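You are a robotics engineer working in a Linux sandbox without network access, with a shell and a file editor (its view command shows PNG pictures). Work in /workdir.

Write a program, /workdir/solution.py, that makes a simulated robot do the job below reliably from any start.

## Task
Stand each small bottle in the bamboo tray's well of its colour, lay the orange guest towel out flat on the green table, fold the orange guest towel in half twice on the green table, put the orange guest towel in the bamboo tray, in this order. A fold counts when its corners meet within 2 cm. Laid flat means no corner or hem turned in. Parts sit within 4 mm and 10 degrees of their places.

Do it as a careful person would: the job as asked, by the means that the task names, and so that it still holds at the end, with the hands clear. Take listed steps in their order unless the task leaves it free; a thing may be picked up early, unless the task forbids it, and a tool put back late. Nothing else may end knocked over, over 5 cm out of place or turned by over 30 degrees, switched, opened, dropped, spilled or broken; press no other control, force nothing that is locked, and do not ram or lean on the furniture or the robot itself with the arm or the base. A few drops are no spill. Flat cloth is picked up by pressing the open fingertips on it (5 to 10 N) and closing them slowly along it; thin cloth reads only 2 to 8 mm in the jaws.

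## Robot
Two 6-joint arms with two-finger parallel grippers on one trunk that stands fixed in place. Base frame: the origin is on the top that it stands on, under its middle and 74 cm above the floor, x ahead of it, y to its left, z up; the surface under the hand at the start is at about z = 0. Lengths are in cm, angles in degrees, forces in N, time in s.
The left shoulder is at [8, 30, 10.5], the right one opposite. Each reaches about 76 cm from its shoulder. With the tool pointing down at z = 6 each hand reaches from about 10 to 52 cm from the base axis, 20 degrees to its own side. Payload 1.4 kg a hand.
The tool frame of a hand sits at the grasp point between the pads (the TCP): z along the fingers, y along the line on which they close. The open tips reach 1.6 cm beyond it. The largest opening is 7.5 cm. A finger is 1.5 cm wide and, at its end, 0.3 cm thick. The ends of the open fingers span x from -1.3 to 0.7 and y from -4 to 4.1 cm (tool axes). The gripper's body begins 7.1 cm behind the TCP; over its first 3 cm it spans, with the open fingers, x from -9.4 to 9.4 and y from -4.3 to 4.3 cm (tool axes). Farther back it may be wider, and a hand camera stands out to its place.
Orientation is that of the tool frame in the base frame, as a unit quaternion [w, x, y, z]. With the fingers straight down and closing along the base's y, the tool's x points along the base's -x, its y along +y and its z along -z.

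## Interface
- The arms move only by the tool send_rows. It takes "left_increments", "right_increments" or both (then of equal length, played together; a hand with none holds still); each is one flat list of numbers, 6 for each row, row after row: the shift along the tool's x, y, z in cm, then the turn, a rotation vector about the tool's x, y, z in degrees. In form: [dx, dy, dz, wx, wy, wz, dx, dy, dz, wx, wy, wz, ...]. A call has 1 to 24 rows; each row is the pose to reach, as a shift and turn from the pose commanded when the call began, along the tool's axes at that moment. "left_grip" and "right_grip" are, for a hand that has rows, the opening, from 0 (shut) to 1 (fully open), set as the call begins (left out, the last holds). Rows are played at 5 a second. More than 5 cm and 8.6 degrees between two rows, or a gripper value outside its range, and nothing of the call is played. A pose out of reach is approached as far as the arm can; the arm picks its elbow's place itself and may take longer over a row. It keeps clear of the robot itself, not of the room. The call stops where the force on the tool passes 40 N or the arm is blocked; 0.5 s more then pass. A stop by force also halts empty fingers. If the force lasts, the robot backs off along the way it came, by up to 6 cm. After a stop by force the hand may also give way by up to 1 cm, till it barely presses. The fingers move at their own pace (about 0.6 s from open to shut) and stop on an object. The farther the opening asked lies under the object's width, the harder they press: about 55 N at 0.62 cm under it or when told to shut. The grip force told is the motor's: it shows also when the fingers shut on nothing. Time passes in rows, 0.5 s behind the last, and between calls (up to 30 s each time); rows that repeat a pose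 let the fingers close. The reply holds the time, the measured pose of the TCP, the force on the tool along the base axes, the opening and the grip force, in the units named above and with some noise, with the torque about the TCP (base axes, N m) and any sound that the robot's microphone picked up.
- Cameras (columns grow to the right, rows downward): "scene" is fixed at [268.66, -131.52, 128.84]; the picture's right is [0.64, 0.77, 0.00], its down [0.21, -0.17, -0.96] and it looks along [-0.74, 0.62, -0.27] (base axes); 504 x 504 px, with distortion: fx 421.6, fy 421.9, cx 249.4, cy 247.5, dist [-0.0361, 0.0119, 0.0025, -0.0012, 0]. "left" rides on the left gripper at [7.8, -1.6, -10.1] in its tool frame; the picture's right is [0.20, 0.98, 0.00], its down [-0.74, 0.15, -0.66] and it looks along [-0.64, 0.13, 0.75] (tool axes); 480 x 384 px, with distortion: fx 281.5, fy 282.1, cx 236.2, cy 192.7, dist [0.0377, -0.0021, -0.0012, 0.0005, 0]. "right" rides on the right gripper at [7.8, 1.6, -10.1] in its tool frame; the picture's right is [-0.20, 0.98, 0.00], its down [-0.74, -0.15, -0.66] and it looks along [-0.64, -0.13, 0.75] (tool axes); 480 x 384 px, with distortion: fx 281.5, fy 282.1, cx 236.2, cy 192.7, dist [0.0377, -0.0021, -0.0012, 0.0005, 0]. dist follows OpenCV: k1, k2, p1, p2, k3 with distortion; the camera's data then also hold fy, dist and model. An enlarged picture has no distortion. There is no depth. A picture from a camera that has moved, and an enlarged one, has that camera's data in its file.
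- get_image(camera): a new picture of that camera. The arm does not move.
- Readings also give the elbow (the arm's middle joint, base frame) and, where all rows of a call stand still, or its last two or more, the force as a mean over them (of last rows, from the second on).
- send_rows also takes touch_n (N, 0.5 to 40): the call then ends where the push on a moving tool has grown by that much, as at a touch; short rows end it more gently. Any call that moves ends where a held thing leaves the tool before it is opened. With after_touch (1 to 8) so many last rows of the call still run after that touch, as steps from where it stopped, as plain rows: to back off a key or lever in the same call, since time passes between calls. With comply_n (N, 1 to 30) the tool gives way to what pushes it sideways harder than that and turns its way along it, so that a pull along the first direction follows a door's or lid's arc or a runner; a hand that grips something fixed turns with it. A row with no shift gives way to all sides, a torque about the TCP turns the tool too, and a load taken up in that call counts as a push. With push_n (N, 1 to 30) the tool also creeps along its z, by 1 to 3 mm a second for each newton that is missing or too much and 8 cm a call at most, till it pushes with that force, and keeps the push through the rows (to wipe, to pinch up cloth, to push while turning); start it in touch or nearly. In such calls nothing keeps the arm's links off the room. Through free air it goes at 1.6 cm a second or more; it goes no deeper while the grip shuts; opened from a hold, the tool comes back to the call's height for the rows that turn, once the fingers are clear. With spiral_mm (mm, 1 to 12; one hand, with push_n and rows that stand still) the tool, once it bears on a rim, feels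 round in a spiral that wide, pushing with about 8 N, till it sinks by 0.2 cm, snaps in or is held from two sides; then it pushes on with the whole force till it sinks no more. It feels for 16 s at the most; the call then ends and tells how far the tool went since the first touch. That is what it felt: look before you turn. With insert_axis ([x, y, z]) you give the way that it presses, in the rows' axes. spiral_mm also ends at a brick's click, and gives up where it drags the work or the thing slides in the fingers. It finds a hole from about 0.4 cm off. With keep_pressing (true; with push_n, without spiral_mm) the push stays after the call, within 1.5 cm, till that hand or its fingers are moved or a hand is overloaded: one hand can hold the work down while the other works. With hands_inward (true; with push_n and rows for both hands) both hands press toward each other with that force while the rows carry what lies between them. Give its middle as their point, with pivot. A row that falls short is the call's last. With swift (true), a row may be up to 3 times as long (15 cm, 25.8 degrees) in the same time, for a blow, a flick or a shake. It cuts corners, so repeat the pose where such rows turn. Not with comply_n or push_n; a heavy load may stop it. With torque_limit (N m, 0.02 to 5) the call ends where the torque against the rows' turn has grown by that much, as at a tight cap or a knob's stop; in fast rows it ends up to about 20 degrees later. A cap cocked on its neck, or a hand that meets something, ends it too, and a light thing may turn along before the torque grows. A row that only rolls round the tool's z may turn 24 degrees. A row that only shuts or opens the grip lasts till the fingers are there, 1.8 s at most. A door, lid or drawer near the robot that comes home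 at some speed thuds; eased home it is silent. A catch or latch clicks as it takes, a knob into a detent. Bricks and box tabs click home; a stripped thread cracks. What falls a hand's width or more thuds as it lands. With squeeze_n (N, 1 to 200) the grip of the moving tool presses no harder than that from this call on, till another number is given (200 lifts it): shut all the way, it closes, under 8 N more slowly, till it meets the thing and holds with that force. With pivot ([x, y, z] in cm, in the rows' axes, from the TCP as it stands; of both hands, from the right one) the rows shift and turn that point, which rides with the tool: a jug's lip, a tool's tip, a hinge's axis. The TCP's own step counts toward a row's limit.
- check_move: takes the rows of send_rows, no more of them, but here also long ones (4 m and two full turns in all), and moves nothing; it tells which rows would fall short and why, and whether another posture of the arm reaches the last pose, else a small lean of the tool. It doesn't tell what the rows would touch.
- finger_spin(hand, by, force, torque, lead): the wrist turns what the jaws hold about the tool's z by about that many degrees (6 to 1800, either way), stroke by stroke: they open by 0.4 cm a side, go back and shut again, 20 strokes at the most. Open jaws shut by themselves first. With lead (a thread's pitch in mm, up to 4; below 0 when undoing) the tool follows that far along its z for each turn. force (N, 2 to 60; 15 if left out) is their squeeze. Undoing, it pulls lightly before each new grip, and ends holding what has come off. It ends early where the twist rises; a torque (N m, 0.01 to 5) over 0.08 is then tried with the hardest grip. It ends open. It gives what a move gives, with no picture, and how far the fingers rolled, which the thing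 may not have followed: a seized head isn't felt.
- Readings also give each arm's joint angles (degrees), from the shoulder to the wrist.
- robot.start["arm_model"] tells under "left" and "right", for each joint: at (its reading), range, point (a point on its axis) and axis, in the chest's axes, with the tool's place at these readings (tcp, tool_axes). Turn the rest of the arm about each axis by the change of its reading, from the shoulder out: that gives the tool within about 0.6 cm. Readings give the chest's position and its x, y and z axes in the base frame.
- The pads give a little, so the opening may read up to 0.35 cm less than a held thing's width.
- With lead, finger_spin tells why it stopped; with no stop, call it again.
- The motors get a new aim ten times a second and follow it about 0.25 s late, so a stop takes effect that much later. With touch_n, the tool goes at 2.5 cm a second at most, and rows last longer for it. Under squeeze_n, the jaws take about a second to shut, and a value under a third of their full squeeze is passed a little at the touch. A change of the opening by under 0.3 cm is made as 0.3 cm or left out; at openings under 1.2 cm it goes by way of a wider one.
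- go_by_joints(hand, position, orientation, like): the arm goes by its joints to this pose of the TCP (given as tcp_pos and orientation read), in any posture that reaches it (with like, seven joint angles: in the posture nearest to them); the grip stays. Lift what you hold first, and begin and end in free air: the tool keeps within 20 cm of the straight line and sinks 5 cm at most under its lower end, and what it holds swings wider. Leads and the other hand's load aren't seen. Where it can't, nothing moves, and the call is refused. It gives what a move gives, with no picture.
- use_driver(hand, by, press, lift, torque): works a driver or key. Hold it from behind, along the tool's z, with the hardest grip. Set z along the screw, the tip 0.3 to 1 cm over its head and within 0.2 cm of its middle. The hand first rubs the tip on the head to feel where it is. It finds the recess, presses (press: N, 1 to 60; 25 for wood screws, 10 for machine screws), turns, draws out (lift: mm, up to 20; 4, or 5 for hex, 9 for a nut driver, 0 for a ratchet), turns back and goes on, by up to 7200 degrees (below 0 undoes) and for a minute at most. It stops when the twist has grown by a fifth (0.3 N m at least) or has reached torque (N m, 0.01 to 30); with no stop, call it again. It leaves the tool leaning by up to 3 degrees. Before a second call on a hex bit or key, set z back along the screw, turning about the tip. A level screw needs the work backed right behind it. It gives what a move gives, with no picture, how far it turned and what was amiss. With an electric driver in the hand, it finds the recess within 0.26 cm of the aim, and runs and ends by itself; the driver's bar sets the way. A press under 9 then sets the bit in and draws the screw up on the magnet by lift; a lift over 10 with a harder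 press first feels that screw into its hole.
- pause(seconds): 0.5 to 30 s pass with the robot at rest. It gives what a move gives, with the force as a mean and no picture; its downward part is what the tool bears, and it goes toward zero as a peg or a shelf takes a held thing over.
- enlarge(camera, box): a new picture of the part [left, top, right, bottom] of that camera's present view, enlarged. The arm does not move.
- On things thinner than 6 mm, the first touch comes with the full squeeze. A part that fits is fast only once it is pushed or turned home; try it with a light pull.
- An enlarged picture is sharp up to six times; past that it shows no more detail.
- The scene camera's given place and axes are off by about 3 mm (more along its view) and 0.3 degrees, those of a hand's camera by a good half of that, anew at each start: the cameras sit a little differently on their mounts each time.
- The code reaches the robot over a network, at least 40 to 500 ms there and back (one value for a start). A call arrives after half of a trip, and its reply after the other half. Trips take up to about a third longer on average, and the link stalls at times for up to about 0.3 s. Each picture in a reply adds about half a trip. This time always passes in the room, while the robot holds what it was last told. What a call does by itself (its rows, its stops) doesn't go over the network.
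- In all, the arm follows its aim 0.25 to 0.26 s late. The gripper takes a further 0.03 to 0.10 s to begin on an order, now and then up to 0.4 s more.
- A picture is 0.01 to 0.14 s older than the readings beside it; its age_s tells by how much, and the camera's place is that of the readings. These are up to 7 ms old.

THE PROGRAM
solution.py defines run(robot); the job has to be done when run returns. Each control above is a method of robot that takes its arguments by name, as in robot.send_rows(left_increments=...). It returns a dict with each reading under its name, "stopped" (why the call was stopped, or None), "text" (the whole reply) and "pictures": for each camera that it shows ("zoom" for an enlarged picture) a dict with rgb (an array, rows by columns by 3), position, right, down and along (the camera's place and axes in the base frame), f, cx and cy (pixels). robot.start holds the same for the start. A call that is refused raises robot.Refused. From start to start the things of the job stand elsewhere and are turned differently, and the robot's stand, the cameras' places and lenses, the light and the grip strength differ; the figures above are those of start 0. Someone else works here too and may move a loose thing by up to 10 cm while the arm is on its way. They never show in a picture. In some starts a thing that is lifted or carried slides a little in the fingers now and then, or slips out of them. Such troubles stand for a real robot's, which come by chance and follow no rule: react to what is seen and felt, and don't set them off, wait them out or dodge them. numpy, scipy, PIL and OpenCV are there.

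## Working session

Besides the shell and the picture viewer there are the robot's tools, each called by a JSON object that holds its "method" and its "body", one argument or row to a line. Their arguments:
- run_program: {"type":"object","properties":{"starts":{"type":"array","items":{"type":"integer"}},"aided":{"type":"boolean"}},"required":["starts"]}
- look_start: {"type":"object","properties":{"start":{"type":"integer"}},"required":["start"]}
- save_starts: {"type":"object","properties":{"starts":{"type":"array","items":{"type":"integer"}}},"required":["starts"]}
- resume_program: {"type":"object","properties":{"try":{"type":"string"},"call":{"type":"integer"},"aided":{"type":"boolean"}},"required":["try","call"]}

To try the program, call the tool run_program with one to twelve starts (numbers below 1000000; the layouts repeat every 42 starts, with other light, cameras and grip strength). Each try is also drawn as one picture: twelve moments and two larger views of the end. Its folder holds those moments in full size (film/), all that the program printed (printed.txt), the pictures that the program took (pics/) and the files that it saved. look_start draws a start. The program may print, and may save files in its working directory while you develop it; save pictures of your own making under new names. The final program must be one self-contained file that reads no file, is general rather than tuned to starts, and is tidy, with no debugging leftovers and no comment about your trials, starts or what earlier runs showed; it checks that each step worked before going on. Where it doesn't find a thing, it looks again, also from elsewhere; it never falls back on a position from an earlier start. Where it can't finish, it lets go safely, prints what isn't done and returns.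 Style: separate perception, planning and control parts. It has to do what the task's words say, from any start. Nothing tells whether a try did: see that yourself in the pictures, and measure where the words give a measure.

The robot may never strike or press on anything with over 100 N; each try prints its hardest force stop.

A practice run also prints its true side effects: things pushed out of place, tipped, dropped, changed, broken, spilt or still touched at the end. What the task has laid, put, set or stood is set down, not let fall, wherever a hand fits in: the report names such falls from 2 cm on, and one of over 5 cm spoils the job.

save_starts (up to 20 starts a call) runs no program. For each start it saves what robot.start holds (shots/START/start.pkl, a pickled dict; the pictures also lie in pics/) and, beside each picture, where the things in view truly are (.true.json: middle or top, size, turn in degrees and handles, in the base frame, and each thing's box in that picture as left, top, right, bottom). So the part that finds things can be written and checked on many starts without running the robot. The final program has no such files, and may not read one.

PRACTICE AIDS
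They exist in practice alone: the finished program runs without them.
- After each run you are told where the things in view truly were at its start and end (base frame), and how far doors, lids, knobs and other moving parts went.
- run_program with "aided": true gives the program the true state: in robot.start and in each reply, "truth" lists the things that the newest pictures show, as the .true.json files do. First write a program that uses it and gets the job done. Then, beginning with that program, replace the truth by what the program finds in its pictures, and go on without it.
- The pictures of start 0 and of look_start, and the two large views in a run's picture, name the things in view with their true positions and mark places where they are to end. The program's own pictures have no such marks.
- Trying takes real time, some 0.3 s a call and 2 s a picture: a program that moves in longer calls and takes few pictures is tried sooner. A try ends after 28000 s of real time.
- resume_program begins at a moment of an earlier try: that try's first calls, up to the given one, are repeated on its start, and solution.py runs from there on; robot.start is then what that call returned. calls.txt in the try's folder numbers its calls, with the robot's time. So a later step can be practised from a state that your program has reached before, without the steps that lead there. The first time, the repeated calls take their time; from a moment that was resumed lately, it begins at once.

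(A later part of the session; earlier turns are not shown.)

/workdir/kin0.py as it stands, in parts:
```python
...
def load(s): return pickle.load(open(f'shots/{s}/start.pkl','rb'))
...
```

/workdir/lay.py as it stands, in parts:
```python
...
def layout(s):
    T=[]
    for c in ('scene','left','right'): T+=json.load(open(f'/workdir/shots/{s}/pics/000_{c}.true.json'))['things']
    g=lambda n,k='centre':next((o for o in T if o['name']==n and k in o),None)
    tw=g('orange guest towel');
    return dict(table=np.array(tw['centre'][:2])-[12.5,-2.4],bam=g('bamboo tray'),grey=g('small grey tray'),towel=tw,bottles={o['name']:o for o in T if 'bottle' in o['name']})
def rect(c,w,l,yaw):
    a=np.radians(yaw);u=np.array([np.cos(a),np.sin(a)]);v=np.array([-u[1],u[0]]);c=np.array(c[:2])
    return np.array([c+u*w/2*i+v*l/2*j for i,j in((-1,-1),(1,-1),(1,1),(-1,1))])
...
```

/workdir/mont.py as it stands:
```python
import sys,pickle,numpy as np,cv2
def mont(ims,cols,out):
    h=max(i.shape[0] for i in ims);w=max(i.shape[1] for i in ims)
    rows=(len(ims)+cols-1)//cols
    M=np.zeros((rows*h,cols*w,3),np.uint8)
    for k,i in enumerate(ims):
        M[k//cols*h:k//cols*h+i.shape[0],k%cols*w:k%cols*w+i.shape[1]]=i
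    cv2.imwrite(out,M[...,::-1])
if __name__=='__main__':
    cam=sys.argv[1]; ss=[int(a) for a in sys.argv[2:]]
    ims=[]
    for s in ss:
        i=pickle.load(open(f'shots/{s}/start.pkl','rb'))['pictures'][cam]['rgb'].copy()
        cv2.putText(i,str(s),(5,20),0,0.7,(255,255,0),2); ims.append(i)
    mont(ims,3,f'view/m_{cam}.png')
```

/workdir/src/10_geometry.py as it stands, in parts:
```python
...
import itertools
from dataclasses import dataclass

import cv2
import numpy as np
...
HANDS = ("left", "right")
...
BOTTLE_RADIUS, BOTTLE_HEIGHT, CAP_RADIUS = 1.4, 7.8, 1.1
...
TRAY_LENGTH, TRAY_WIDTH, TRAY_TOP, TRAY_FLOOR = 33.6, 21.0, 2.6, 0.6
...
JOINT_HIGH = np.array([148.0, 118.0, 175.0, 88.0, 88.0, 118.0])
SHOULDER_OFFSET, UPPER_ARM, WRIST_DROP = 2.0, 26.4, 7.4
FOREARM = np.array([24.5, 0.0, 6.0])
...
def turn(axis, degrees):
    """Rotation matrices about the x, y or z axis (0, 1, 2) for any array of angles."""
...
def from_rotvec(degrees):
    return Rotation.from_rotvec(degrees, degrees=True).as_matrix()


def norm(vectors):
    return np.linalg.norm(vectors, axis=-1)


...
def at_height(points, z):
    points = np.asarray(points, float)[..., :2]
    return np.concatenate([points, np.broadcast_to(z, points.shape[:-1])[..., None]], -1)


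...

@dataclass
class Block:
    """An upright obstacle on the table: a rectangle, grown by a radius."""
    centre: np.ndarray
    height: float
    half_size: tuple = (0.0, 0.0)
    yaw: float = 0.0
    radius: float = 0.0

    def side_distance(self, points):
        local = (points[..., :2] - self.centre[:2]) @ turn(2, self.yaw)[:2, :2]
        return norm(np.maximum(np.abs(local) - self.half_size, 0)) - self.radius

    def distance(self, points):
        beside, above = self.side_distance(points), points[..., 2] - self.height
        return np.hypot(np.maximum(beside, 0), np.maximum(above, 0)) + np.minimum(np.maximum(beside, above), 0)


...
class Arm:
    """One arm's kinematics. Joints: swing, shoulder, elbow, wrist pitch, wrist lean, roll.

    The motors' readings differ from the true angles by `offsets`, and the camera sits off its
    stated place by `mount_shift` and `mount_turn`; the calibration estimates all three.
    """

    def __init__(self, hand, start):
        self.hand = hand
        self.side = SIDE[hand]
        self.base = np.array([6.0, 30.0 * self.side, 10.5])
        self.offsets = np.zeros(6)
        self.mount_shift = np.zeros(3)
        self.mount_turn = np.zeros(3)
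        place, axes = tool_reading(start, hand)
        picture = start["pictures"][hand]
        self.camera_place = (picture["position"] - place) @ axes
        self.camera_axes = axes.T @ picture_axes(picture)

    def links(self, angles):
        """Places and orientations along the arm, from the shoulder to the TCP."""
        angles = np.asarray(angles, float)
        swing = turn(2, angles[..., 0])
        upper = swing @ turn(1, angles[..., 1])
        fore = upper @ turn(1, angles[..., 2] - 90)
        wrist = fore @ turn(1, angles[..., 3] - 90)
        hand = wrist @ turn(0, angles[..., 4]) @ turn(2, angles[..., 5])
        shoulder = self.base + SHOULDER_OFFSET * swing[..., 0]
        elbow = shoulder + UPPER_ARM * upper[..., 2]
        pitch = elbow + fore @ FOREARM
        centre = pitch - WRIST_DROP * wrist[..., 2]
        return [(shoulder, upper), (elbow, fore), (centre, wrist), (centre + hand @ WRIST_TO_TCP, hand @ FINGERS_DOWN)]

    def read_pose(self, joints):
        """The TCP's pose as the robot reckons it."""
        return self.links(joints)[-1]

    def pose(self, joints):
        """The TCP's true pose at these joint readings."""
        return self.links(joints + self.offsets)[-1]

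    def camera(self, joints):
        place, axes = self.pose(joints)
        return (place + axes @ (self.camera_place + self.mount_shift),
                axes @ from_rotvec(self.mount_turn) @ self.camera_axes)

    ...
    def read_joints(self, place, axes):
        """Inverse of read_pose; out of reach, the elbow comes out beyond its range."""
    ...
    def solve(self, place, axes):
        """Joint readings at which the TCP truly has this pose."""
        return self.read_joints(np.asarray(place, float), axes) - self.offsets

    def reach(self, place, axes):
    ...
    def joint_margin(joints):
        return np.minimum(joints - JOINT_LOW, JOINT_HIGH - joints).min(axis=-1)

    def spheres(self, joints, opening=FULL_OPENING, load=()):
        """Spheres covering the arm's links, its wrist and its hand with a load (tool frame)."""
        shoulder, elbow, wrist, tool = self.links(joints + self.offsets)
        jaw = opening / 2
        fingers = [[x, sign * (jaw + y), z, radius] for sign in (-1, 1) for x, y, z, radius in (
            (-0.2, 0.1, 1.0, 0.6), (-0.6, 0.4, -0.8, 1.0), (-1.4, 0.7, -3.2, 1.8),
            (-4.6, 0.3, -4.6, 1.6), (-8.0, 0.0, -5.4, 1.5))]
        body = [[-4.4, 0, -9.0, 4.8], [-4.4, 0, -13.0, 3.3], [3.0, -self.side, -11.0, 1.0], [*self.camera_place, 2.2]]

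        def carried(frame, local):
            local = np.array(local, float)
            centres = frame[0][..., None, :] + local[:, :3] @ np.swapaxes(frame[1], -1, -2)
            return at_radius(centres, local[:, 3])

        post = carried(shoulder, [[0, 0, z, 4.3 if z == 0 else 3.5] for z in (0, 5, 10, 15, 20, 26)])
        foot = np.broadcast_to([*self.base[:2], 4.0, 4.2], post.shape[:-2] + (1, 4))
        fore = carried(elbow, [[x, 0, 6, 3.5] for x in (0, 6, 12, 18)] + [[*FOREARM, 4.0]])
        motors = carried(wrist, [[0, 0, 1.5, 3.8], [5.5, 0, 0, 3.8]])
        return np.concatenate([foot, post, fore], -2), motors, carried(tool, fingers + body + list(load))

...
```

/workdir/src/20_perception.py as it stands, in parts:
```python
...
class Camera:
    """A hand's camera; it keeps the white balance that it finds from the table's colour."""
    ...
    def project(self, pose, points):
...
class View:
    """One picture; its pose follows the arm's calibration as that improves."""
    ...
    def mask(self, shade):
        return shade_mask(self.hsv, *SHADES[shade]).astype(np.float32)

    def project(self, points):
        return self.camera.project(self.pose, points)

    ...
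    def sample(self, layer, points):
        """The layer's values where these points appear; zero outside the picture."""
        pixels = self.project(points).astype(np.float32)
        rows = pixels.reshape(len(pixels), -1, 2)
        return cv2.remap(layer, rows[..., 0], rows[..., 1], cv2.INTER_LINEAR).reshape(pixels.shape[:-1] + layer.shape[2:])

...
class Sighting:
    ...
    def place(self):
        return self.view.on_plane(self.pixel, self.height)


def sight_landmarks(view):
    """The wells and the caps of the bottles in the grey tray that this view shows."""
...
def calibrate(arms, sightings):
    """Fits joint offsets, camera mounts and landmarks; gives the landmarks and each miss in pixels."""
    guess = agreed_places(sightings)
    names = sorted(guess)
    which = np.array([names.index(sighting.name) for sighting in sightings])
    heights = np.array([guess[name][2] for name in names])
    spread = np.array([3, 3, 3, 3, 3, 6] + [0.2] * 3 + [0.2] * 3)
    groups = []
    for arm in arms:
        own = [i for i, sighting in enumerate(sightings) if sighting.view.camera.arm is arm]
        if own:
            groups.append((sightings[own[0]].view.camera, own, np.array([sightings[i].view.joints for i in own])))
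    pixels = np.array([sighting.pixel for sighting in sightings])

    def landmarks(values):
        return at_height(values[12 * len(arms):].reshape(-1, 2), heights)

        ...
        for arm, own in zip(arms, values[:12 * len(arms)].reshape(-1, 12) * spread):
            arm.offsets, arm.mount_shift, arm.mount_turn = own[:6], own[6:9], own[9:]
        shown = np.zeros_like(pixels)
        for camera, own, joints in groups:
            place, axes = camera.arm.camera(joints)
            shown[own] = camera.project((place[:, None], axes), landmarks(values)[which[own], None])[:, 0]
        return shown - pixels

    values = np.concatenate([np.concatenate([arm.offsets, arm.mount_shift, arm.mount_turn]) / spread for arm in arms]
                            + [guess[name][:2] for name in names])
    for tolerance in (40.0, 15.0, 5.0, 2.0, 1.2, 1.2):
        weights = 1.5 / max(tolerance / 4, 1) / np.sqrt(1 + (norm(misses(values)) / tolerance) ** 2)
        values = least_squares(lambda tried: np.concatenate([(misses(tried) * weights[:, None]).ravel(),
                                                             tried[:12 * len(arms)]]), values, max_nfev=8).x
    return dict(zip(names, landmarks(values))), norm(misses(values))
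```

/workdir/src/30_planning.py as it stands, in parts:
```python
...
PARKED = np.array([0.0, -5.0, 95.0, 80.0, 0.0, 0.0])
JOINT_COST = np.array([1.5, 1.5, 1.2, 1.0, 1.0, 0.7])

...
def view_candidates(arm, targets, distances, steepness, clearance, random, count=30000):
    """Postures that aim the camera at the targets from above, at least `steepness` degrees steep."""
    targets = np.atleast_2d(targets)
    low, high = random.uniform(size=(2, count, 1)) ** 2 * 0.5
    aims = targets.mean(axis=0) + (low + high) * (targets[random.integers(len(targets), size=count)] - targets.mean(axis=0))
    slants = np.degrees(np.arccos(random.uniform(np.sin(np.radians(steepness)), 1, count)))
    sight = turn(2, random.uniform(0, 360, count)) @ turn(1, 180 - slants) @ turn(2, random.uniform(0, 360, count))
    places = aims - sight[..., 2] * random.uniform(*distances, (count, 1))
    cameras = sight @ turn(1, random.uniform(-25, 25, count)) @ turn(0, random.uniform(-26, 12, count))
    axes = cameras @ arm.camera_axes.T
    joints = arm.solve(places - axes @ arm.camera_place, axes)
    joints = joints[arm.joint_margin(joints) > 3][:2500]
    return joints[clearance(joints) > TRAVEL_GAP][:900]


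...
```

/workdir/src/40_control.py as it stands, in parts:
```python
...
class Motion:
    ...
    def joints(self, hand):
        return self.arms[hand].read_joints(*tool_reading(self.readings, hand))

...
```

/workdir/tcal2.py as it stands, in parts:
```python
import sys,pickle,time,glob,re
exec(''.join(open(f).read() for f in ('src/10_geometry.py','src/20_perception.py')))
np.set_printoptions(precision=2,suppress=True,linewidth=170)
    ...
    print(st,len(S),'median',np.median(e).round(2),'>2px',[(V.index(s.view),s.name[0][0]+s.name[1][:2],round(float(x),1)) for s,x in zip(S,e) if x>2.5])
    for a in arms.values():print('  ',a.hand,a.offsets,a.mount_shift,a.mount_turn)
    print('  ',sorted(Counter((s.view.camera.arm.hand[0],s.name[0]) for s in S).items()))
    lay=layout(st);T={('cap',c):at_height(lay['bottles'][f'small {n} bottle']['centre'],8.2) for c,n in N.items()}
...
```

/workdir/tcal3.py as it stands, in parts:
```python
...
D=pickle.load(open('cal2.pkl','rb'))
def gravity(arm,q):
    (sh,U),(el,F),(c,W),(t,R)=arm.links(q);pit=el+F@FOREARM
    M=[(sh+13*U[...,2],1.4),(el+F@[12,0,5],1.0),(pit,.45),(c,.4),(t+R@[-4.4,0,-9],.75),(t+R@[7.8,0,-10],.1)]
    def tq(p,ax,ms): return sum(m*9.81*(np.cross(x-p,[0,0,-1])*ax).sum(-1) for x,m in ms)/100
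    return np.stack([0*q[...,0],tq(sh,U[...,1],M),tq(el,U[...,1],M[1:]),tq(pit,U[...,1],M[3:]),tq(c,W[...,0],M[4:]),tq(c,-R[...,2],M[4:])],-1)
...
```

```bash
cd /workdir; cat > tcal4.py <<'EOF'
exec(open('tcal3.py').read().split('for st,')[0])
names=['flex','gain','tool','base','dh','sin','lens','lm']
def fit(st,h,use,far=True):
    start,S,T,touch=D[st]
    arm=Arm(h,start);cam=Camera(arm,start['pictures'][h]);s=[x for x in S if x[0]==h and (far or (x[3][0]=='well')==(h=='left'))];K0=cam.lens.copy()
    vi=np.array([x[1] for x in s]);Q=np.array([x[2] for x in s]);P0=np.array([T[x[3]] for x in s]);U=np.array([x[4] for x in s]);G=gravity(arm,Q);W=np.array([x[3][0]=='well' for x in s])
    def res(x):
        arm.offsets=x[:6];E=dict(zip(names,x[12:].reshape(-1,6)*np.array([n in use for n in names])[:,None]))
        dq=E['flex']*G+E['gain']*np.radians(Q)+E['sin']*np.cos(np.radians(Q))
        p,R=arm.pose(Q+dq)
        p=p+R@E['tool'][:3]*.3;R=R@from_rotvec(E['tool'][3:]*2)
        B=from_rotvec(E['base'][3:]);p=(p-arm.base)@B.T+arm.base+E['base'][:3]*.3;R=B@R
        Z=turn(2,Q[:,0]);R=Z@from_rotvec(E['dh'][3:]*2)@Z.transpose(0,2,1)@R;p=p+Z@E['dh'][:3]*.3
        p=p+R@(arm.camera_place+x[6:9]);R=R@from_rotvec(x[9:12])@arm.camera_axes
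        cam.lens=K0+[[E['lens'][0]*3,0,E['lens'][1]*3],[0,E['lens'][0]*3,E['lens'][2]*3],[0,0,0]]
        P=P0+W[:,None]*E['lm'][:3]*.5+(~W[:,None])*E['lm'][3:]*.5
        return np.r_[(cam.project((p[:,None],R),P[:,None])[:,0]-U).ravel(),x[:6]/3,x[6:12]/.2,x[12:]/1.]
    r=least_squares(res,np.zeros(12+6*len(names)),loss='soft_l1');e=res(r.x)[:2*len(s)].reshape(-1,2)
    return norm(e).mean(),r.x,e,vi,Q
if __name__=='__main__':
  for st in D:
    for h in HANDS: print(st,h,' '.join(f'{n} {fit(st,h,[n])[0]:.2f}' for n in ['none']+names),'own',fit(st,h,[],False)[0].round(2),flush=True)
EOF
python3 tcal4.py
```

```text
1 left none 1.92 flex 1.48 gain 1.46 tool 1.92 base 0.76 dh 1.20 sin 1.29 lens 1.88 lm 0.72 own 1.28
1 right none 3.74 flex 2.07 gain 1.64 tool 3.72 base 1.25 dh 2.68 sin 1.71 lens 3.71 lm 1.25 own 3.74
20 left none 3.44 flex 2.84 gain 2.85 tool 3.41 base 0.86 dh 2.57 sin 3.18 lens 3.40 lm 0.83 own 3.43
20 right none 4.96 flex 4.18 gain 2.43 tool 4.98 base 0.98 dh 4.33 sin 4.21 lens 4.90 lm 0.98 own 3.05
28 left none 3.26 flex 2.53 gain 1.54 tool 3.27 base 0.95 dh 2.44 sin 2.29 lens 3.25 lm 0.85 own 1.82
28 right none 3.98 flex 3.50 gain 3.18 tool 3.93 base 1.03 dh 3.16 sin 2.87 lens 3.95 lm 0.96 own 3.47
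32 left none 5.14 flex 4.56 gain 2.83 tool 5.17 base 0.93 dh 4.26 sin 3.01 lens 3.81 lm 0.99 own 2.78
32 right none 3.18 flex 2.90 gain 2.54 tool 3.17 base 1.32 dh 2.78 sin 2.49 lens 2.68 lm 1.26 own 2.62
39 left none 8.24 flex 7.06 gain 4.36 tool 8.20 base 1.55 dh 7.32 sin 6.36 lens 8.14 lm 1.27 own 2.15
39 right none 1.43 flex 0.88 gain 0.98 tool 1.43 base 0.96 dh 1.31 sin 1.07 lens 1.37 lm 1.10 own 1.43
```

```bash
cd /workdir; cat > tcal5.py <<'EOF'
exec(open('tcal4.py').read().split("if __name__")[0])
for st in D:
    print(st,D[st][0]['chest position'],D[st][0]['chest axes'],[D[st][0]['arm_model'][h]['joints'][0]['point'] if 'joints' in D[st][0]['arm_model'][h] else '' for h in HANDS])
    for h in HANDS:
        e,x,*_=fit(st,h,['base']);E=x[12:].reshape(-1,6);print('  ',h,round(e,2),'off',x[:6],'mount',x[6:9],'base',E[3]*[.3,.3,.3,1,1,1])
        e,x,*_=fit(st,h,['lm']);E=x[12:].reshape(-1,6);print('  ',h,round(e,2),'off',x[:6],'mount',x[6:9],'lm',E[7]*.5)
EOF
python3 tcal5.py
```

```text
1 [0.01, -0.0, 10.51] [[1.0, 0.0, 0.0], [0.0, 1.0, 0.0], [0.0, 0.0, 1.0]] ['', '']
   left 0.76 off [ 0.42  0.57  0.87 -0.07 -1.58 -2.1 ] mount [-0.17  0.07  0.05] base [ 0.2  -0.16  0.25  0.23 -0.73  0.05]
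   left 0.72 off [ 0.55  0.46  0.85 -0.03 -1.58 -2.1 ] mount [-0.2   0.07  0.02] lm [-0.3   0.15 -0.44 -0.25  0.57 -0.05]
   right 1.25 off [-0.68 -0.31  0.28 -4.42  1.7  -1.9 ] mount [-0.    0.01  0.02] base [-1.63 -0.03  0.03  0.22 -0.32 -0.07]
   right 1.25 off [-0.77 -0.41  0.21 -4.37  1.71 -1.89] mount [0.01 0.   0.02] lm [-0.   -0.    0.    1.63  0.   -0.16]
20 [0.01, -0.01, 10.49] [[1.0, 0.0, 0.0], [0.0, 1.0, 0.0], [0.0, 0.0, 1.0]] ['', '']
   left 0.86 off [ 0.48 -0.13 -0.56 -1.31 -1.82 -0.88] mount [-0.21 -0.07  0.09] base [-0.89  0.09  0.33  0.78  0.61  0.05]
   left 0.83 off [ 0.65  0.05 -0.53 -1.37 -1.87 -0.98] mount [-0.2  -0.06  0.08] lm [ 0.99 -0.17 -0.13  1.08  0.02  0.96]
   right 0.98 off [ 0.06  0.29  0.38  2.98 -0.13  1.2 ] mount [0.   0.01 0.11] base [ 1.18  0.06 -0.22 -0.08 -0.42  0.01]
   right 0.98 off [-0.26  0.15  0.31  3.04 -0.13  1.25] mount [0.   0.01 0.11] lm [-0.93 -0.04  0.22 -1.3  -0.25  0.04]
28 [0.01, 0.01, 10.5] [[1.0, 0.0, 0.0], [0.0, 1.0, 0.0], [0.0, 0.0, 1.0]] ['', '']
   left 0.95 off [-0.34  0.26  1.14 -0.13  2.21 -1.76] mount [-0.29 -0.02 -0.08] base [ 0.23 -0.5   0.29 -0.38 -0.12 -0.04]
   left 0.85 off [-0.76  0.38  0.99 -0.1   2.19 -1.59] mount [-0.27 -0.01 -0.06] lm [-0.24  0.42 -0.37 -0.69  0.5  -0.61]
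   right 1.03 off [ 0.89  0.51  0.55  3.02 -1.7  -0.96] mount [0.02 0.   0.12] base [ 1.31 -0.22 -0.33 -0.69 -0.86  0.09]
   right 0.96 off [ 0.65  0.38  0.49  3.03 -1.7  -0.85] mount [ 0.02 -0.02  0.1 ] lm [-0.94  0.47  1.03 -1.33  0.08 -0.05]
32 [-0.0, -0.02, 10.49] [[1.0, 0.0, 0.0], [0.0, 1.0, 0.0], [0.0, 0.0, 1.0]] ['', '']
   left 0.93 off [ 0.23 -0.2  -0.37 -2.55 -0.2  -1.99] mount [-0.08  0.02  0.43] base [-1.39 -0.12  0.45  0.85 -0.24  0.03]
   left 0.99 off [ 0.22  0.08 -0.34 -2.62 -0.21 -2.05] mount [-0.09  0.02  0.44] lm [ 1.34 -0.01 -0.29  1.38 -0.13  0.07]
   right 1.32 off [-0.64  0.48  0.31  3.2   2.31  5.3 ] mount [-0.03  0.01 -0.03] base [ 1.13  0.14 -0.33 -0.36 -0.75 -0.07]
   right 1.26 off [-1.    0.22  0.12  3.35  2.34  5.28] mount [-0.05 -0.01 -0.06] lm [-1.03  0.16  0.41 -1.21 -0.3  -0.05]
39 [0.0, 0.01, 10.49] [[1.0, 0.0, 0.0], [0.0, 1.0, 0.0], [0.0, 0.0, 1.0]] ['', '']
   left 1.55 off [-0.26  0.93  1.03  3.05  1.52 -2.65] mount [ 0.16  0.03 -0.03] base [ 1.53 -0.32  0.37 -0.5  -0.61 -0.03]
   left 1.27 off [-0.91  1.38  0.89  2.75  1.47 -2.38] mount [0.22 0.01 0.1 ] lm [-1.19  0.59 -0.41 -1.86 -0.46 -1.46]
   right 0.96 off [ 0.27  1.49  0.01  0.8  -0.24  1.35] mount [-0.01 -0.1  -0.16] base [ 0.39 -0.05 -0.14 -0.03 -1.53  0.03]
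   right 1.1 off [ 0.34  0.62 -0.02  0.83 -0.2   1.46] mount [ 0.1  -0.11 -0.19] lm [-0.   -0.   -0.   -0.47  0.1  -0.18]
```

```bash
cd /workdir; cat > tcal6.py <<'EOF'
exec(open('tcal3.py').read().split('for st,')[0])
names=['base','flex','back','gsign','sin','tilt']
HOME=np.array([0,24.9,72.7,82.3,0,0])
def fit(st,h,use):
    start,S,T,touch=D[st]
    arm=Arm(h,start);cam=Camera(arm,start['pictures'][h]);s=[x for x in S if x[0]==h]
    vi=np.array([x[1] for x in s]);Q=np.array([x[2] for x in s]);P0=np.array([T[x[3]] for x in s]);U=np.array([x[4] for x in s]);G=gravity(arm,Q);W=np.array([x[3][0]=='well' for x in s])
    vs=sorted(set(vi));QV={v:Q[vi==v][0] for v in vs};B=np.array([np.tanh((QV[v]-QV.get(v-1,np.array([0,-5,95,80,0,0])))/3) for v in vi])
    def res(x):
        arm.offsets=x[:6];E=dict(zip(names,x[12:].reshape(-1,6)*np.array([n in use for n in names])[:,None]))
        dq=E['flex']*G*[1,.1,.2,.5,1,1]+E['back']*B*.3+E['gsign']*np.tanh(G/.05)*.3+E['sin']*np.radians(Q-HOME)*.5
        p,R=arm.camera(Q+dq);arm.mount_shift=x[6:9];arm.mount_turn=x[9:12];p,R=arm.camera(Q+dq)
        p=p-(arm.pose(HOME)[0]-arm.read_pose(HOME)[0])+E['base'][:3]*.3
        Bs=from_rotvec(E['tilt'][3:]*.5);p=(p-arm.base)@Bs.T+arm.base;R=Bs@R
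        return np.r_[(cam.project((p[:,None],R),P0[:,None])[:,0]-U).ravel(),x[:6]/3,x[6:12]/.2,x[12:]/1.]
    r=least_squares(res,np.zeros(12+6*len(names)),loss='soft_l1');e=res(r.x)[:2*len(s)].reshape(-1,2)
    return norm(e).mean(),r.x,e,vi,Q
for st in D:
    for h in HANDS:
        print(st,h,'tie %.2f'%fit(st,h,[])[0],' '.join(f'{n} {fit(st,h,["base",n])[0]:.2f}' for n in names),end=' ')
        e,x,*_=fit(st,h,['base','flex','back']);E=x[12:].reshape(-1,6);print('all %.2f'%e,'\n    base',E[0,:3]*.3,'flex',E[1,1:]*[.1,.2,.5,1,1],'back',E[2]*.3,'mount',x[6:9])
EOF
python3 tcal6.py
```

```text
1 left tie 0.93 base 0.76 flex 0.60 back 0.61 gsign 0.58 sin 0.67 tilt 0.76 all 0.48 
    base [ 0.08 -0.16  0.18] flex [ 0.04  0.04 -0.01  0.2  -0.01] back [-0.11 -0.15 -0.02 -0.05 -0.06 -0.03] mount [-0.2   0.01  0.1 ]
1 right tie 1.50 base 1.25 flex 0.83 back 0.98 gsign 1.00 sin 0.80 tilt 1.25 all 0.65 
    base [0.13 0.13 0.15] flex [ 0.08 -0.02  0.28 -0.57 -0.28] back [-0.02  0.04 -0.07  0.05 -0.08 -0.19] mount [-0.04  0.04 -0.03]
20 left tie 1.31 base 0.95 flex 0.68 back 0.85 gsign 0.59 sin 0.71 tilt 0.87 all 0.63 
    base [-0.02  0.08  0.57] flex [ 0.05  0.1   0.33  0.18 -0.05] back [-0.01 -0.16 -0.04  0.02  0.04 -0.04] mount [-0.25 -0.06  0.06]
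20 right tie 1.41 base 1.06 flex 0.83 back 0.87 gsign 0.91 sin 0.79 tilt 0.98 all 0.76 
    base [ 0.03 -0.09  0.45] flex [ 0.05  0.14 -0.09  0.    1.1 ] back [-0.04  0.11 -0.04 -0.03  0.02  0.06] mount [0.03 0.11 0.13]
28 left tie 1.37 base 0.97 flex 0.79 back 0.69 gsign 0.93 sin 0.82 tilt 0.95 all 0.60 
    base [0.05 0.   0.44] flex [0.04 0.11 0.16 0.59 0.05] back [-0.06 -0.25 -0.01 -0.07  0.01  0.01] mount [-0.19 -0.06  0.11]
28 right tie 1.42 base 1.22 flex 0.94 back 1.01 gsign 1.08 sin 0.93 tilt 1.05 all 0.87 
    base [ 0.06 -0.15  0.35] flex [ 0.12  0.07 -0.04  0.32 -0.17] back [ 0.04  0.14  0.05 -0.09 -0.01 -0.02] mount [-0.04 -0.    0.07]
32 left tie 1.26 base 1.01 flex 0.84 back 0.79 gsign 0.84 sin 0.68 tilt 0.96 all 0.73 
    base [-0.04  0.15  0.37] flex [-0.02  0.03  0.11  0.83  0.78] back [ 0.02  0.39  0.01 -0.05 -0.02  0.07] mount [-0.14  0.02  0.49]
32 right tie 1.86 base 1.40 flex 1.00 back 1.04 gsign 1.05 sin 1.02 tilt 1.32 all 0.78 
    base [-0.15 -0.24  0.56] flex [ 0.1   0.05 -0.04  0.05 -0.6 ] back [-0.17  0.01 -0.09  0.03 -0.03 -0.22] mount [ 0.08  0.02 -0.15]
39 left tie 1.93 base 1.89 flex 1.55 back 1.38 gsign 1.28 sin 1.31 tilt 1.56 all 1.03 
    base [-0.34  0.03  0.35] flex [ 0.21 -0.08  0.38 -0.14 -0.64] back [-0.09  0.06  0.16  0.06 -0.28  0.51] mount [-0.02 -0.02 -0.3 ]
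39 right tie 1.20 base 1.10 flex 0.74 back 0.95 gsign 0.81 sin 0.86 tilt 0.99 all 0.62 
    base [-0.09 -0.08  0.15] flex [ 0.1  -0.1   0.64  0.85 -0.27] back [-0.   -0.15  0.05 -0.05  0.19 -0.17] mount [ 0.14 -0.02 -0.08]
```

```bash
cd /workdir; python3 - <<'EOF'
s=open('src/10_geometry.py').read()
s=s.replace('''    The motors' readings differ from the true angles by `offsets`, and the camera sits off its
    stated place by `mount_shift` and `mount_turn`; the calibration estimates all three.
''','''    The true angles differ from the motors' readings by offsets and by a sag under gravity, which
    the readings make up for in the home posture only, and the camera sits a little off its
    stated place. The calibration estimates these errors.
''')
s=s.replace('''        self.offsets = np.zeros(6)
        self.mount_shift = np.zeros(3)
        self.mount_turn = np.zeros(3)
''','''        self.set_errors(np.zeros(len(ERROR_SPREAD)))
''')
s=s.replace('''    def links(self, angles):
''','''    def set_errors(self, errors):
        """Takes the errors in units of ERROR_SPREAD."""
        self.errors = errors
        self.offsets, shift, self.mount_shift, self.mount_turn, sag = np.split(errors * ERROR_SPREAD, [6, 9, 12, 15])
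        self.softness = JOINT_SOFTNESS * (1 + sag)
        self.shift = shift + self.read_pose(HOME)[0] - self.read_pose(HOME + self.deflection(HOME))[0]

    def deflection(self, joints):
        """True angles less readings."""
        upper, fore, hand = np.moveaxis(np.radians(np.cumsum(joints[..., 1:4], -1) - [0, 90, 180]), -1, 0)
        wrist = -1.5 * np.sin(hand)
        elbow = wrist + 5.3 * np.cos(fore) + 1.5 * np.sin(fore)
        lean = -0.7 * np.sin(np.radians(joints[..., 4])) * np.cos(hand)
        torques = np.stack([0 * hand, elbow + 8.8 * np.sin(upper), elbow, wrist, lean, 0 * hand], -1)
        return self.offsets + self.softness * torques

    def true_links(self, joints):
        return [(place + self.shift, axes) for place, axes in self.links(joints + self.deflection(joints))]

    def links(self, angles):
''')
s=s.replace("return self.links(joints + self.offsets)[-1]","return self.true_links(joints)[-1]")
s=s.replace('''        return self.read_joints(np.asarray(place, float), axes) - self.offsets
''','''        angles = self.read_joints(place - self.shift, axes)
        return angles - self.deflection(angles - self.offsets)
''')
s=s.replace("shoulder, elbow, wrist, tool = self.links(joints + self.offsets)","shoulder, elbow, wrist, tool = self.true_links(joints)")
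s=s.replace('''SHOULDER_OFFSET, UPPER''','''HOME = np.array([0.0, 24.9, 72.7, 82.3, 0.0, 0.0])
JOINT_SOFTNESS = np.array([0.0, 0.07, 0.06, 0.2, 0.3, 0.0])
ERROR_SPREAD = np.array([0.7, 0.6, 0.6, 3, 2, 4] + [0.12] * 3 + [0.2] * 3 + [0.2] * 3 + [0.4])
SHOULDER_OFFSET, UPPER''')
open('src/10_geometry.py','w').write(s)
s=open('src/20_perception.py').read()
s=s.replace('''    spread = np.array([3, 3, 3, 3, 3, 6] + [0.2] * 3 + [0.2] * 3)
''','''    unknowns = len(ERROR_SPREAD) * len(arms)
''').replace("12 * len(arms)","unknowns").replace('''        for arm, own in zip(arms, values[:unknowns].reshape(-1, 12) * spread):
            arm.offsets, arm.mount_shift, arm.mount_turn = own[:6], own[6:9], own[9:]
''','''        for arm, errors in zip(arms, values[:unknowns].reshape(len(arms), -1)):
            arm.set_errors(errors)
''').replace('''np.concatenate([np.concatenate([arm.offsets, arm.mount_shift, arm.mount_turn]) / spread for arm in arms]
                            + [guess[name][:2] for name in names])''','''np.concatenate([arm.errors for arm in arms] + [guess[name][:2] for name in names])''').replace("weights = 1.5 / max","weights = 0.8 / max")
open('src/20_perception.py','w').write(s)
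s=open('tcal2.py').read()
s=s.replace("a.hand,a.offsets,a.mount_shift,a.mount_turn","a.hand,a.errors*ERROR_SPREAD").replace("    print('  ',sorted(Counter","    0 and print('  ',sorted(Counter")
open('tcal2.py','w').write(s)
EOF
python3 tcal2.py
```

```text
1 118 median 0.69 >2px [(8, 'cye', 3.0), (20, 'cye', 3.0), (20, 'cgr', 3.0), (20, 'cbl', 3.2), (20, 'cpu', 2.5), (20, 'cpi', 2.7), (26, 'cye', 11.5), (26, 'cgr', 14.8), (26, 'cbl', 14.9), (26, 'cpu', 12.5), (26, 'cpi', 13.1), (32, 'cye', 2.6)]
   left [ 0.38 -0.01  0.41  0.22 -1.58 -2.14  0.01 -0.07 -0.01 -0.18  0.05  0.1   0.03 -0.21 -0.01 -0.35]
   right [-0.02 -0.34 -0.18 -4.21  1.92 -1.74 -0.01  0.07  0.01 -0.04 -0.05  0.14 -0.07 -0.1   0.03  0.15]
   err cap [-0.12  0.06 -0.  ]
   err well [0.04 0.1  0.  ]
   touch [array([19.69,  8.49,  1.9 ]), array([18.3 , -7.08,  1.86])]
20 109 median 0.57 >2px [(8, 'cgr', 3.1), (8, 'cbl', 2.6), (10, 'wgr', 2.9), (25, 'cpi', 3.3), (35, 'wye', 3.7), (35, 'wpi', 3.8)]
   left [ 0.52 -0.25 -0.68 -1.5  -1.88 -1.04  0.01  0.04  0.06 -0.15 -0.09  0.06  0.1  -0.01  0.03 -0.11]
   right [-0.06 -0.6   0.02  3.1  -0.09  1.23 -0.01 -0.04 -0.   -0.    0.08  0.21 -0.31 -0.15 -0.03 -0.05]
   err cap [0.11 0.02 0.  ]
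   err well [0.19 0.03 0.  ]
   touch [array([19.43,  7.46,  1.91]), array([20.82, -9.13,  1.67])]
28 109 median 0.81 >2px [(8, 'cye', 18.7), (35, 'wye', 5.4), (35, 'wgr', 4.2), (35, 'wbl', 5.0), (35, 'wpu', 5.5), (35, 'wpi', 4.3)]
   left [-0.46 -0.45  0.61  0.29  2.22 -1.73 -0.    0.03  0.04 -0.25 -0.03  0.02  0.03 -0.16  0.02 -0.47]
   right [ 0.42 -0.08  0.23  2.98 -1.69 -0.85  0.   -0.03 -0.18 -0.07 -0.02  0.07  0.04 -0.16 -0.    0.29]
   err cap [0.04 0.2  0.  ]
   err well [0.21 0.06 0.  ]
   touch [array([20.43,  8.35,  1.82]), array([19.71, -9.89,  2.52])]
32 108 median 0.9 >2px [(12, 'wgr', 2.8), (12, 'wpi', 2.6), (19, 'wye', 6.7), (19, 'wbl', 6.1), (19, 'wpi', 5.9), (22, 'cye', 4.9), (22, 'cpu', 4.1), (22, 'cpi', 17.3), (24, 'cbl', 3.1), (25, 'cye', 2.7), (27, 'cye', 2.5), (27, 'cgr', 4.9), (27, 'cbl', 5.1), (27, 'cpu', 3.3), (27, 'cpi', 3.6)]
   left [ 0.27 -0.26 -0.38 -2.8  -0.16 -2.   -0.01  0.11  0.1  -0.11  0.04  0.23 -0.17  0.    0.02 -0.28]
   right [-0.61 -0.78  0.03  3.4   2.29  5.36  0.01 -0.11  0.12 -0.04  0.08  0.1  -0.24  0.12 -0.05  0.18]
   err cap [ 0.26 -0.03 -0.  ]
   err well [ 0.08 -0.08  0.  ]
   touch [array([19.56,  7.02,  2.36]), array([20.4 , -9.48,  2.12])]
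39 105 median 0.85 >2px [(10, 'wpi', 2.5), (13, 'wgr', 3.4), (13, 'wbl', 3.5), (13, 'wpi', 4.1), (16, 'wpu', 6.6), (18, 'wye', 2.9), (18, 'wgr', 3.5), (18, 'wbl', 3.0), (18, 'wpu', 2.8), (18, 'wpi', 3.9), (19, 'wye', 2.8), (19, 'wpu', 2.9), (21, 'cpu', 2.5)]
   left [-0.51 -0.13 -0.15  3.6   1.41 -2.59 -0.01  0.05  0.01  0.11 -0.04 -0.1  -0.    0.15  0.02  0.12]
   right [ 0.21 -0.18 -0.13  0.76 -0.24  1.3   0.01 -0.05 -0.14  0.06 -0.08 -0.11 -0.06 -0.01  0.    0.17]
   err cap [-0.09 -0.03 -0.  ]
   err well [0.09 0.44 0.  ]
   touch [array([20.97,  9.22,  1.89]), array([20.2 , -8.45,  3.07])]
```

```bash
cd /workdir
cat > tcal7.py <<'EOF'
exec(open('tcal2.py').read().split('out={}')[0])
for f in sorted(glob.glob('runs/018_*/log.pkl')):
    st=int(re.search(r'start(\d+)',f)[1]);start,log=pickle.load(open(f,'rb'));arms={h:Arm(h,start) for h in HANDS};cams={h:Camera(arms[h],start['pictures'][h]) for h in HANDS}
    V=[View(cams[h],r['pictures'][h]) for h,r in log];S=[s for v in V for s in sight_landmarks(v)]
    L,e=calibrate(list(arms.values()),S)
    for i,v in enumerate(V):
        own=[s for s in S if s.view is v]
        if len(own)>2:
            m=np.median([v.project(L[s.name])-s.pixel for s in own],0)
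            if norm(m)>2.2: print(st,i,log[i][0],m,'q',v.joints.round(0),'prev',V[i-1].joints.round(0),'tq',((v.camera.arm.deflection(v.joints)-v.camera.arm.offsets)/(v.camera.arm.softness+1e-9))[1:5],log[i][1]['pictures'][log[i][0]].get('age_s'))
EOF
python3 tcal7.py
```

```text
1 20 left [-0.75  2.8 ] q [ -84.   -3.   93.   51.   40. -109.] prev [ -85.    3.  102.   83.   36. -110.] tq [ 5.74  6.25  0.95 -0.35] 0.091
1 26 right [  6.77 -11.75] q [ -74.  -58.  146.   63.   55. -106.] prev [-46.   2. 121.  20.  61. -71.] tq [-1.46  5.96  0.71 -0.5 ] 0.1
20 8 right [ 2.31 -0.45] q [ -34.  -49.  118.   79.   14. -102.] prev [  -5.  -39.   98.   80.   -4. -113.] tq [-1.45  5.19  0.8  -0.14] 0.041
28 35 right [-1.11  4.91] q [  36.   58.   29.   77.   60. -110.] prev [  27.  -48.  140.   40.   53. -110.] tq [13.09  5.63  0.41 -0.58] 0.047
32 12 left [-2.36 -1.32] q [-31. -59. 152.  39. -36.  79.] prev [  2. -43. 141.  62. -38.  73.] tq [-1.02  6.48  1.1   0.28] 0.049
32 19 left [ 4.31 -4.39] q [-130.  -63.  136.   79.   47.  -91.] prev [ -11.  -58.  123.   83.  -36. -118.] tq [-2.46  5.36  0.7  -0.45] 0.029
32 22 left [-4.23 -2.47] q [-43.  54.  43.  -1. -54. 115.] prev [-78.  37.  32.  72.  23. -99.] tq [14.03  6.93  1.49  0.05] 0.032
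32 27 right [ 1.9  -3.18] q [ -75.  -66.  141.   60.   43. -113.] prev [-81. -15. 116.  80.  68. -57.] tq [-2.21  5.81  1.06 -0.34] 0.032
39 13 left [ 0.6  -3.39] q [  47.  -73.  159.   34.   31. -102.] prev [ 38. -19. 143.  12.  61. -89.] tq [-1.97  6.46  1.31 -0.18] 0.08
39 18 left [2.91 0.61] q [142. -27. 139.  47. -66.  54.] prev [ 88. -76. 173.   3.  -3. 106.] tq [2.01 6.05 0.56 0.59] 0.105
39 21 left [-2.29  0.24] q [ -91.   29.   45.   81.   48. -104.] prev [  9.  12.  91.  76. -69.  71.] tq [ 9.65  5.34  0.63 -0.47] 0.085
```

```bash
cd /workdir; python3 - <<'EOF'
s=open('src/10_geometry.py').read()
s=s.replace('''@dataclass
class Block:
    """An upright obstacle on the table: a rectangle, grown by a radius."""
    centre: np.ndarray
    height: float
    half_size: tuple = (0.0, 0.0)
    yaw: float = 0.0
    radius: float = 0.0

    def side_distance(self, points):
        local = (points[..., :2] - self.centre[:2]) @ turn(2, self.yaw)[:2, :2]
        return norm(np.maximum(np.abs(local) - self.half_size, 0)) - self.radius

    def distance(self, points):
        beside, above = self.side_distance(points), points[..., 2] - self.height
        return np.hypot(np.maximum(beside, 0), np.maximum(above, 0)) + np.minimum(np.maximum(beside, above), 0)
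''','''@dataclass
class Block:
    """An upright obstacle on the table, given by its height and the level distance from it."""
    height: float
    side_distance: Callable

    def distance(self, points):
        beside, above = self.side_distance(points), points[..., 2] - self.height
        return np.hypot(np.maximum(beside, 0), np.maximum(above, 0)) + np.minimum(np.maximum(beside, above), 0)


def bottle_block(cap):
    return Block(cap[2], lambda points: norm(points[..., :2] - cap[:2]) - BOTTLE_RADIUS)
''').replace("from dataclasses import dataclass\n","from dataclasses import dataclass\nfrom typing import Callable\n")
open('src/10_geometry.py','w').write(s)
s=open('src/30_planning.py').read()
s=s.replace("joints = joints[arm.joint_margin(joints) > 3][:2500]","joints = joints[(arm.joint_margin(joints) > 5) & (joints[:, 1] > LOADED_SHOULDER)][:2500]")
s=s.replace("JOINT_COST =","LOADED_SHOULDER = -25.0\nJOINT_COST =")
open('src/30_planning.py','w').write(s)
EOF
cat > src/22_map.py <<'EOF'


MAP_STEP, MAP_ORIGIN = 0.5, np.array([-6.0, -84.0])
MAP_CELLS = at_height(MAP_ORIGIN + np.moveaxis(np.indices((150, 345)), 0, -1) * MAP_STEP, 0)


def round_kernel(radius):
    return cv2.getStructuringElement(cv2.MORPH_ELLIPSE, (2 * radius + 1, 2 * radius + 1))


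def closed(mask, radius):
    return cv2.morphologyEx(mask.astype(np.uint8), cv2.MORPH_CLOSE, round_kernel(radius)) > 0


def opened(mask, radius):
    return cv2.morphologyEx(mask.astype(np.uint8), cv2.MORPH_OPEN, round_kernel(radius)) > 0


def largest_part(mask):
    labels, count = ndimage.label(mask)
    return labels == 1 + np.bincount(labels.ravel())[1:].argmax() if count else mask


def distance_from(mask):
    """A function that gives the level distance of points from the marked cells; negative inside."""
    field = np.full(mask.shape, 99.0)
    if mask.any():
        field = (ndimage.distance_transform_edt(~mask) - ndimage.distance_transform_edt(mask) + mask - 0.5) * MAP_STEP

    def lookup(points):
        cells = (np.asarray(points)[..., :2] - MAP_ORIGIN) / MAP_STEP
        return ndimage.map_coordinates(field, cells.reshape(-1, 2).T, order=1, mode="nearest").reshape(cells.shape[:-1])

    return lookup


class TableMap:
    """The table from above: what is bare, what the towel covers and where other things stand."""

    def __init__(self, views):
        bare = np.zeros(MAP_CELLS.shape[:2], bool)
        towel, bamboo = np.zeros((2,) + bare.shape)
        for view in views:
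            rays = view.pose[0] - MAP_CELLS
            steep = rays[..., 2] / norm(rays) > 0.45
            bare |= steep & (view.sample(view.mask("table"), MAP_CELLS) > 0.9)
            towel += steep * view.sample(view.mask("towel"), MAP_CELLS)
            bamboo += steep * view.sample(view.mask("bamboo"), MAP_CELLS)
        self.towel = largest_part(opened((towel > 0.5 + bamboo) & ~bare, 2))
        free = closed(largest_part(opened(closed(bare | self.towel, 2), 4)), 2)
        top = np.zeros(free.shape, np.uint8)
        cv2.fillConvexPoly(top, cv2.convexHull(cv2.findNonZero(free.astype(np.uint8))), 1)
        self.room = distance_from(~free)
        self.inside = distance_from(top == 0)
        self.clutter = Block(TRAY_TOP, distance_from(opened((top > 0) & ~free, 2)))
        self.heap = Block(7.0, distance_from(self.towel))
EOF
cat > tmap.py <<'EOF'
exec(open('tcal2.py').read().split('out={}')[0]);exec(open('src/22_map.py').read())
from mont import mont
ims=[]
for f in sorted(glob.glob('runs/018_*/log.pkl')):
    st=int(re.search(r'start(\d+)',f)[1]);start,log=pickle.load(open(f,'rb'));arms={h:Arm(h,start) for h in HANDS};cams={h:Camera(arms[h],start['pictures'][h]) for h in HANDS}
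    V=[View(cams[h],r['pictures'][h]) for h,r in log];S=[s for v in V for s in sight_landmarks(v)]
    L,e=calibrate(list(arms.values()),S);M=TableMap(V[:10])
    im=np.zeros(MAP_CELLS.shape,np.uint8);im[M.room(MAP_CELLS)>0]=(100,160,100);im[M.towel]=(230,90,30);im[M.clutter.side_distance(MAP_CELLS)<0]=(90,90,200)
    from lay import rect
    lay=layout(st);im=cv2.resize(im,None,fx=2,fy=2,interpolation=0)
    for P in (rect(lay['table'],69,119,0),rect(lay['bam']['centre'],21,33.6,lay['bam']['yaw']),rect(lay['grey']['centre'],13,19,lay['grey']['yaw'])):
        cv2.polylines(im,[np.round((P-MAP_ORIGIN)[:,::-1]*4+.5).astype(np.int32)],True,(255,255,255),1)
    ims.append(im[::-1,::-1].copy())
mont(ims,2,'view/m.png')
EOF
python3 tmap.py
```

```text
(no output)
```

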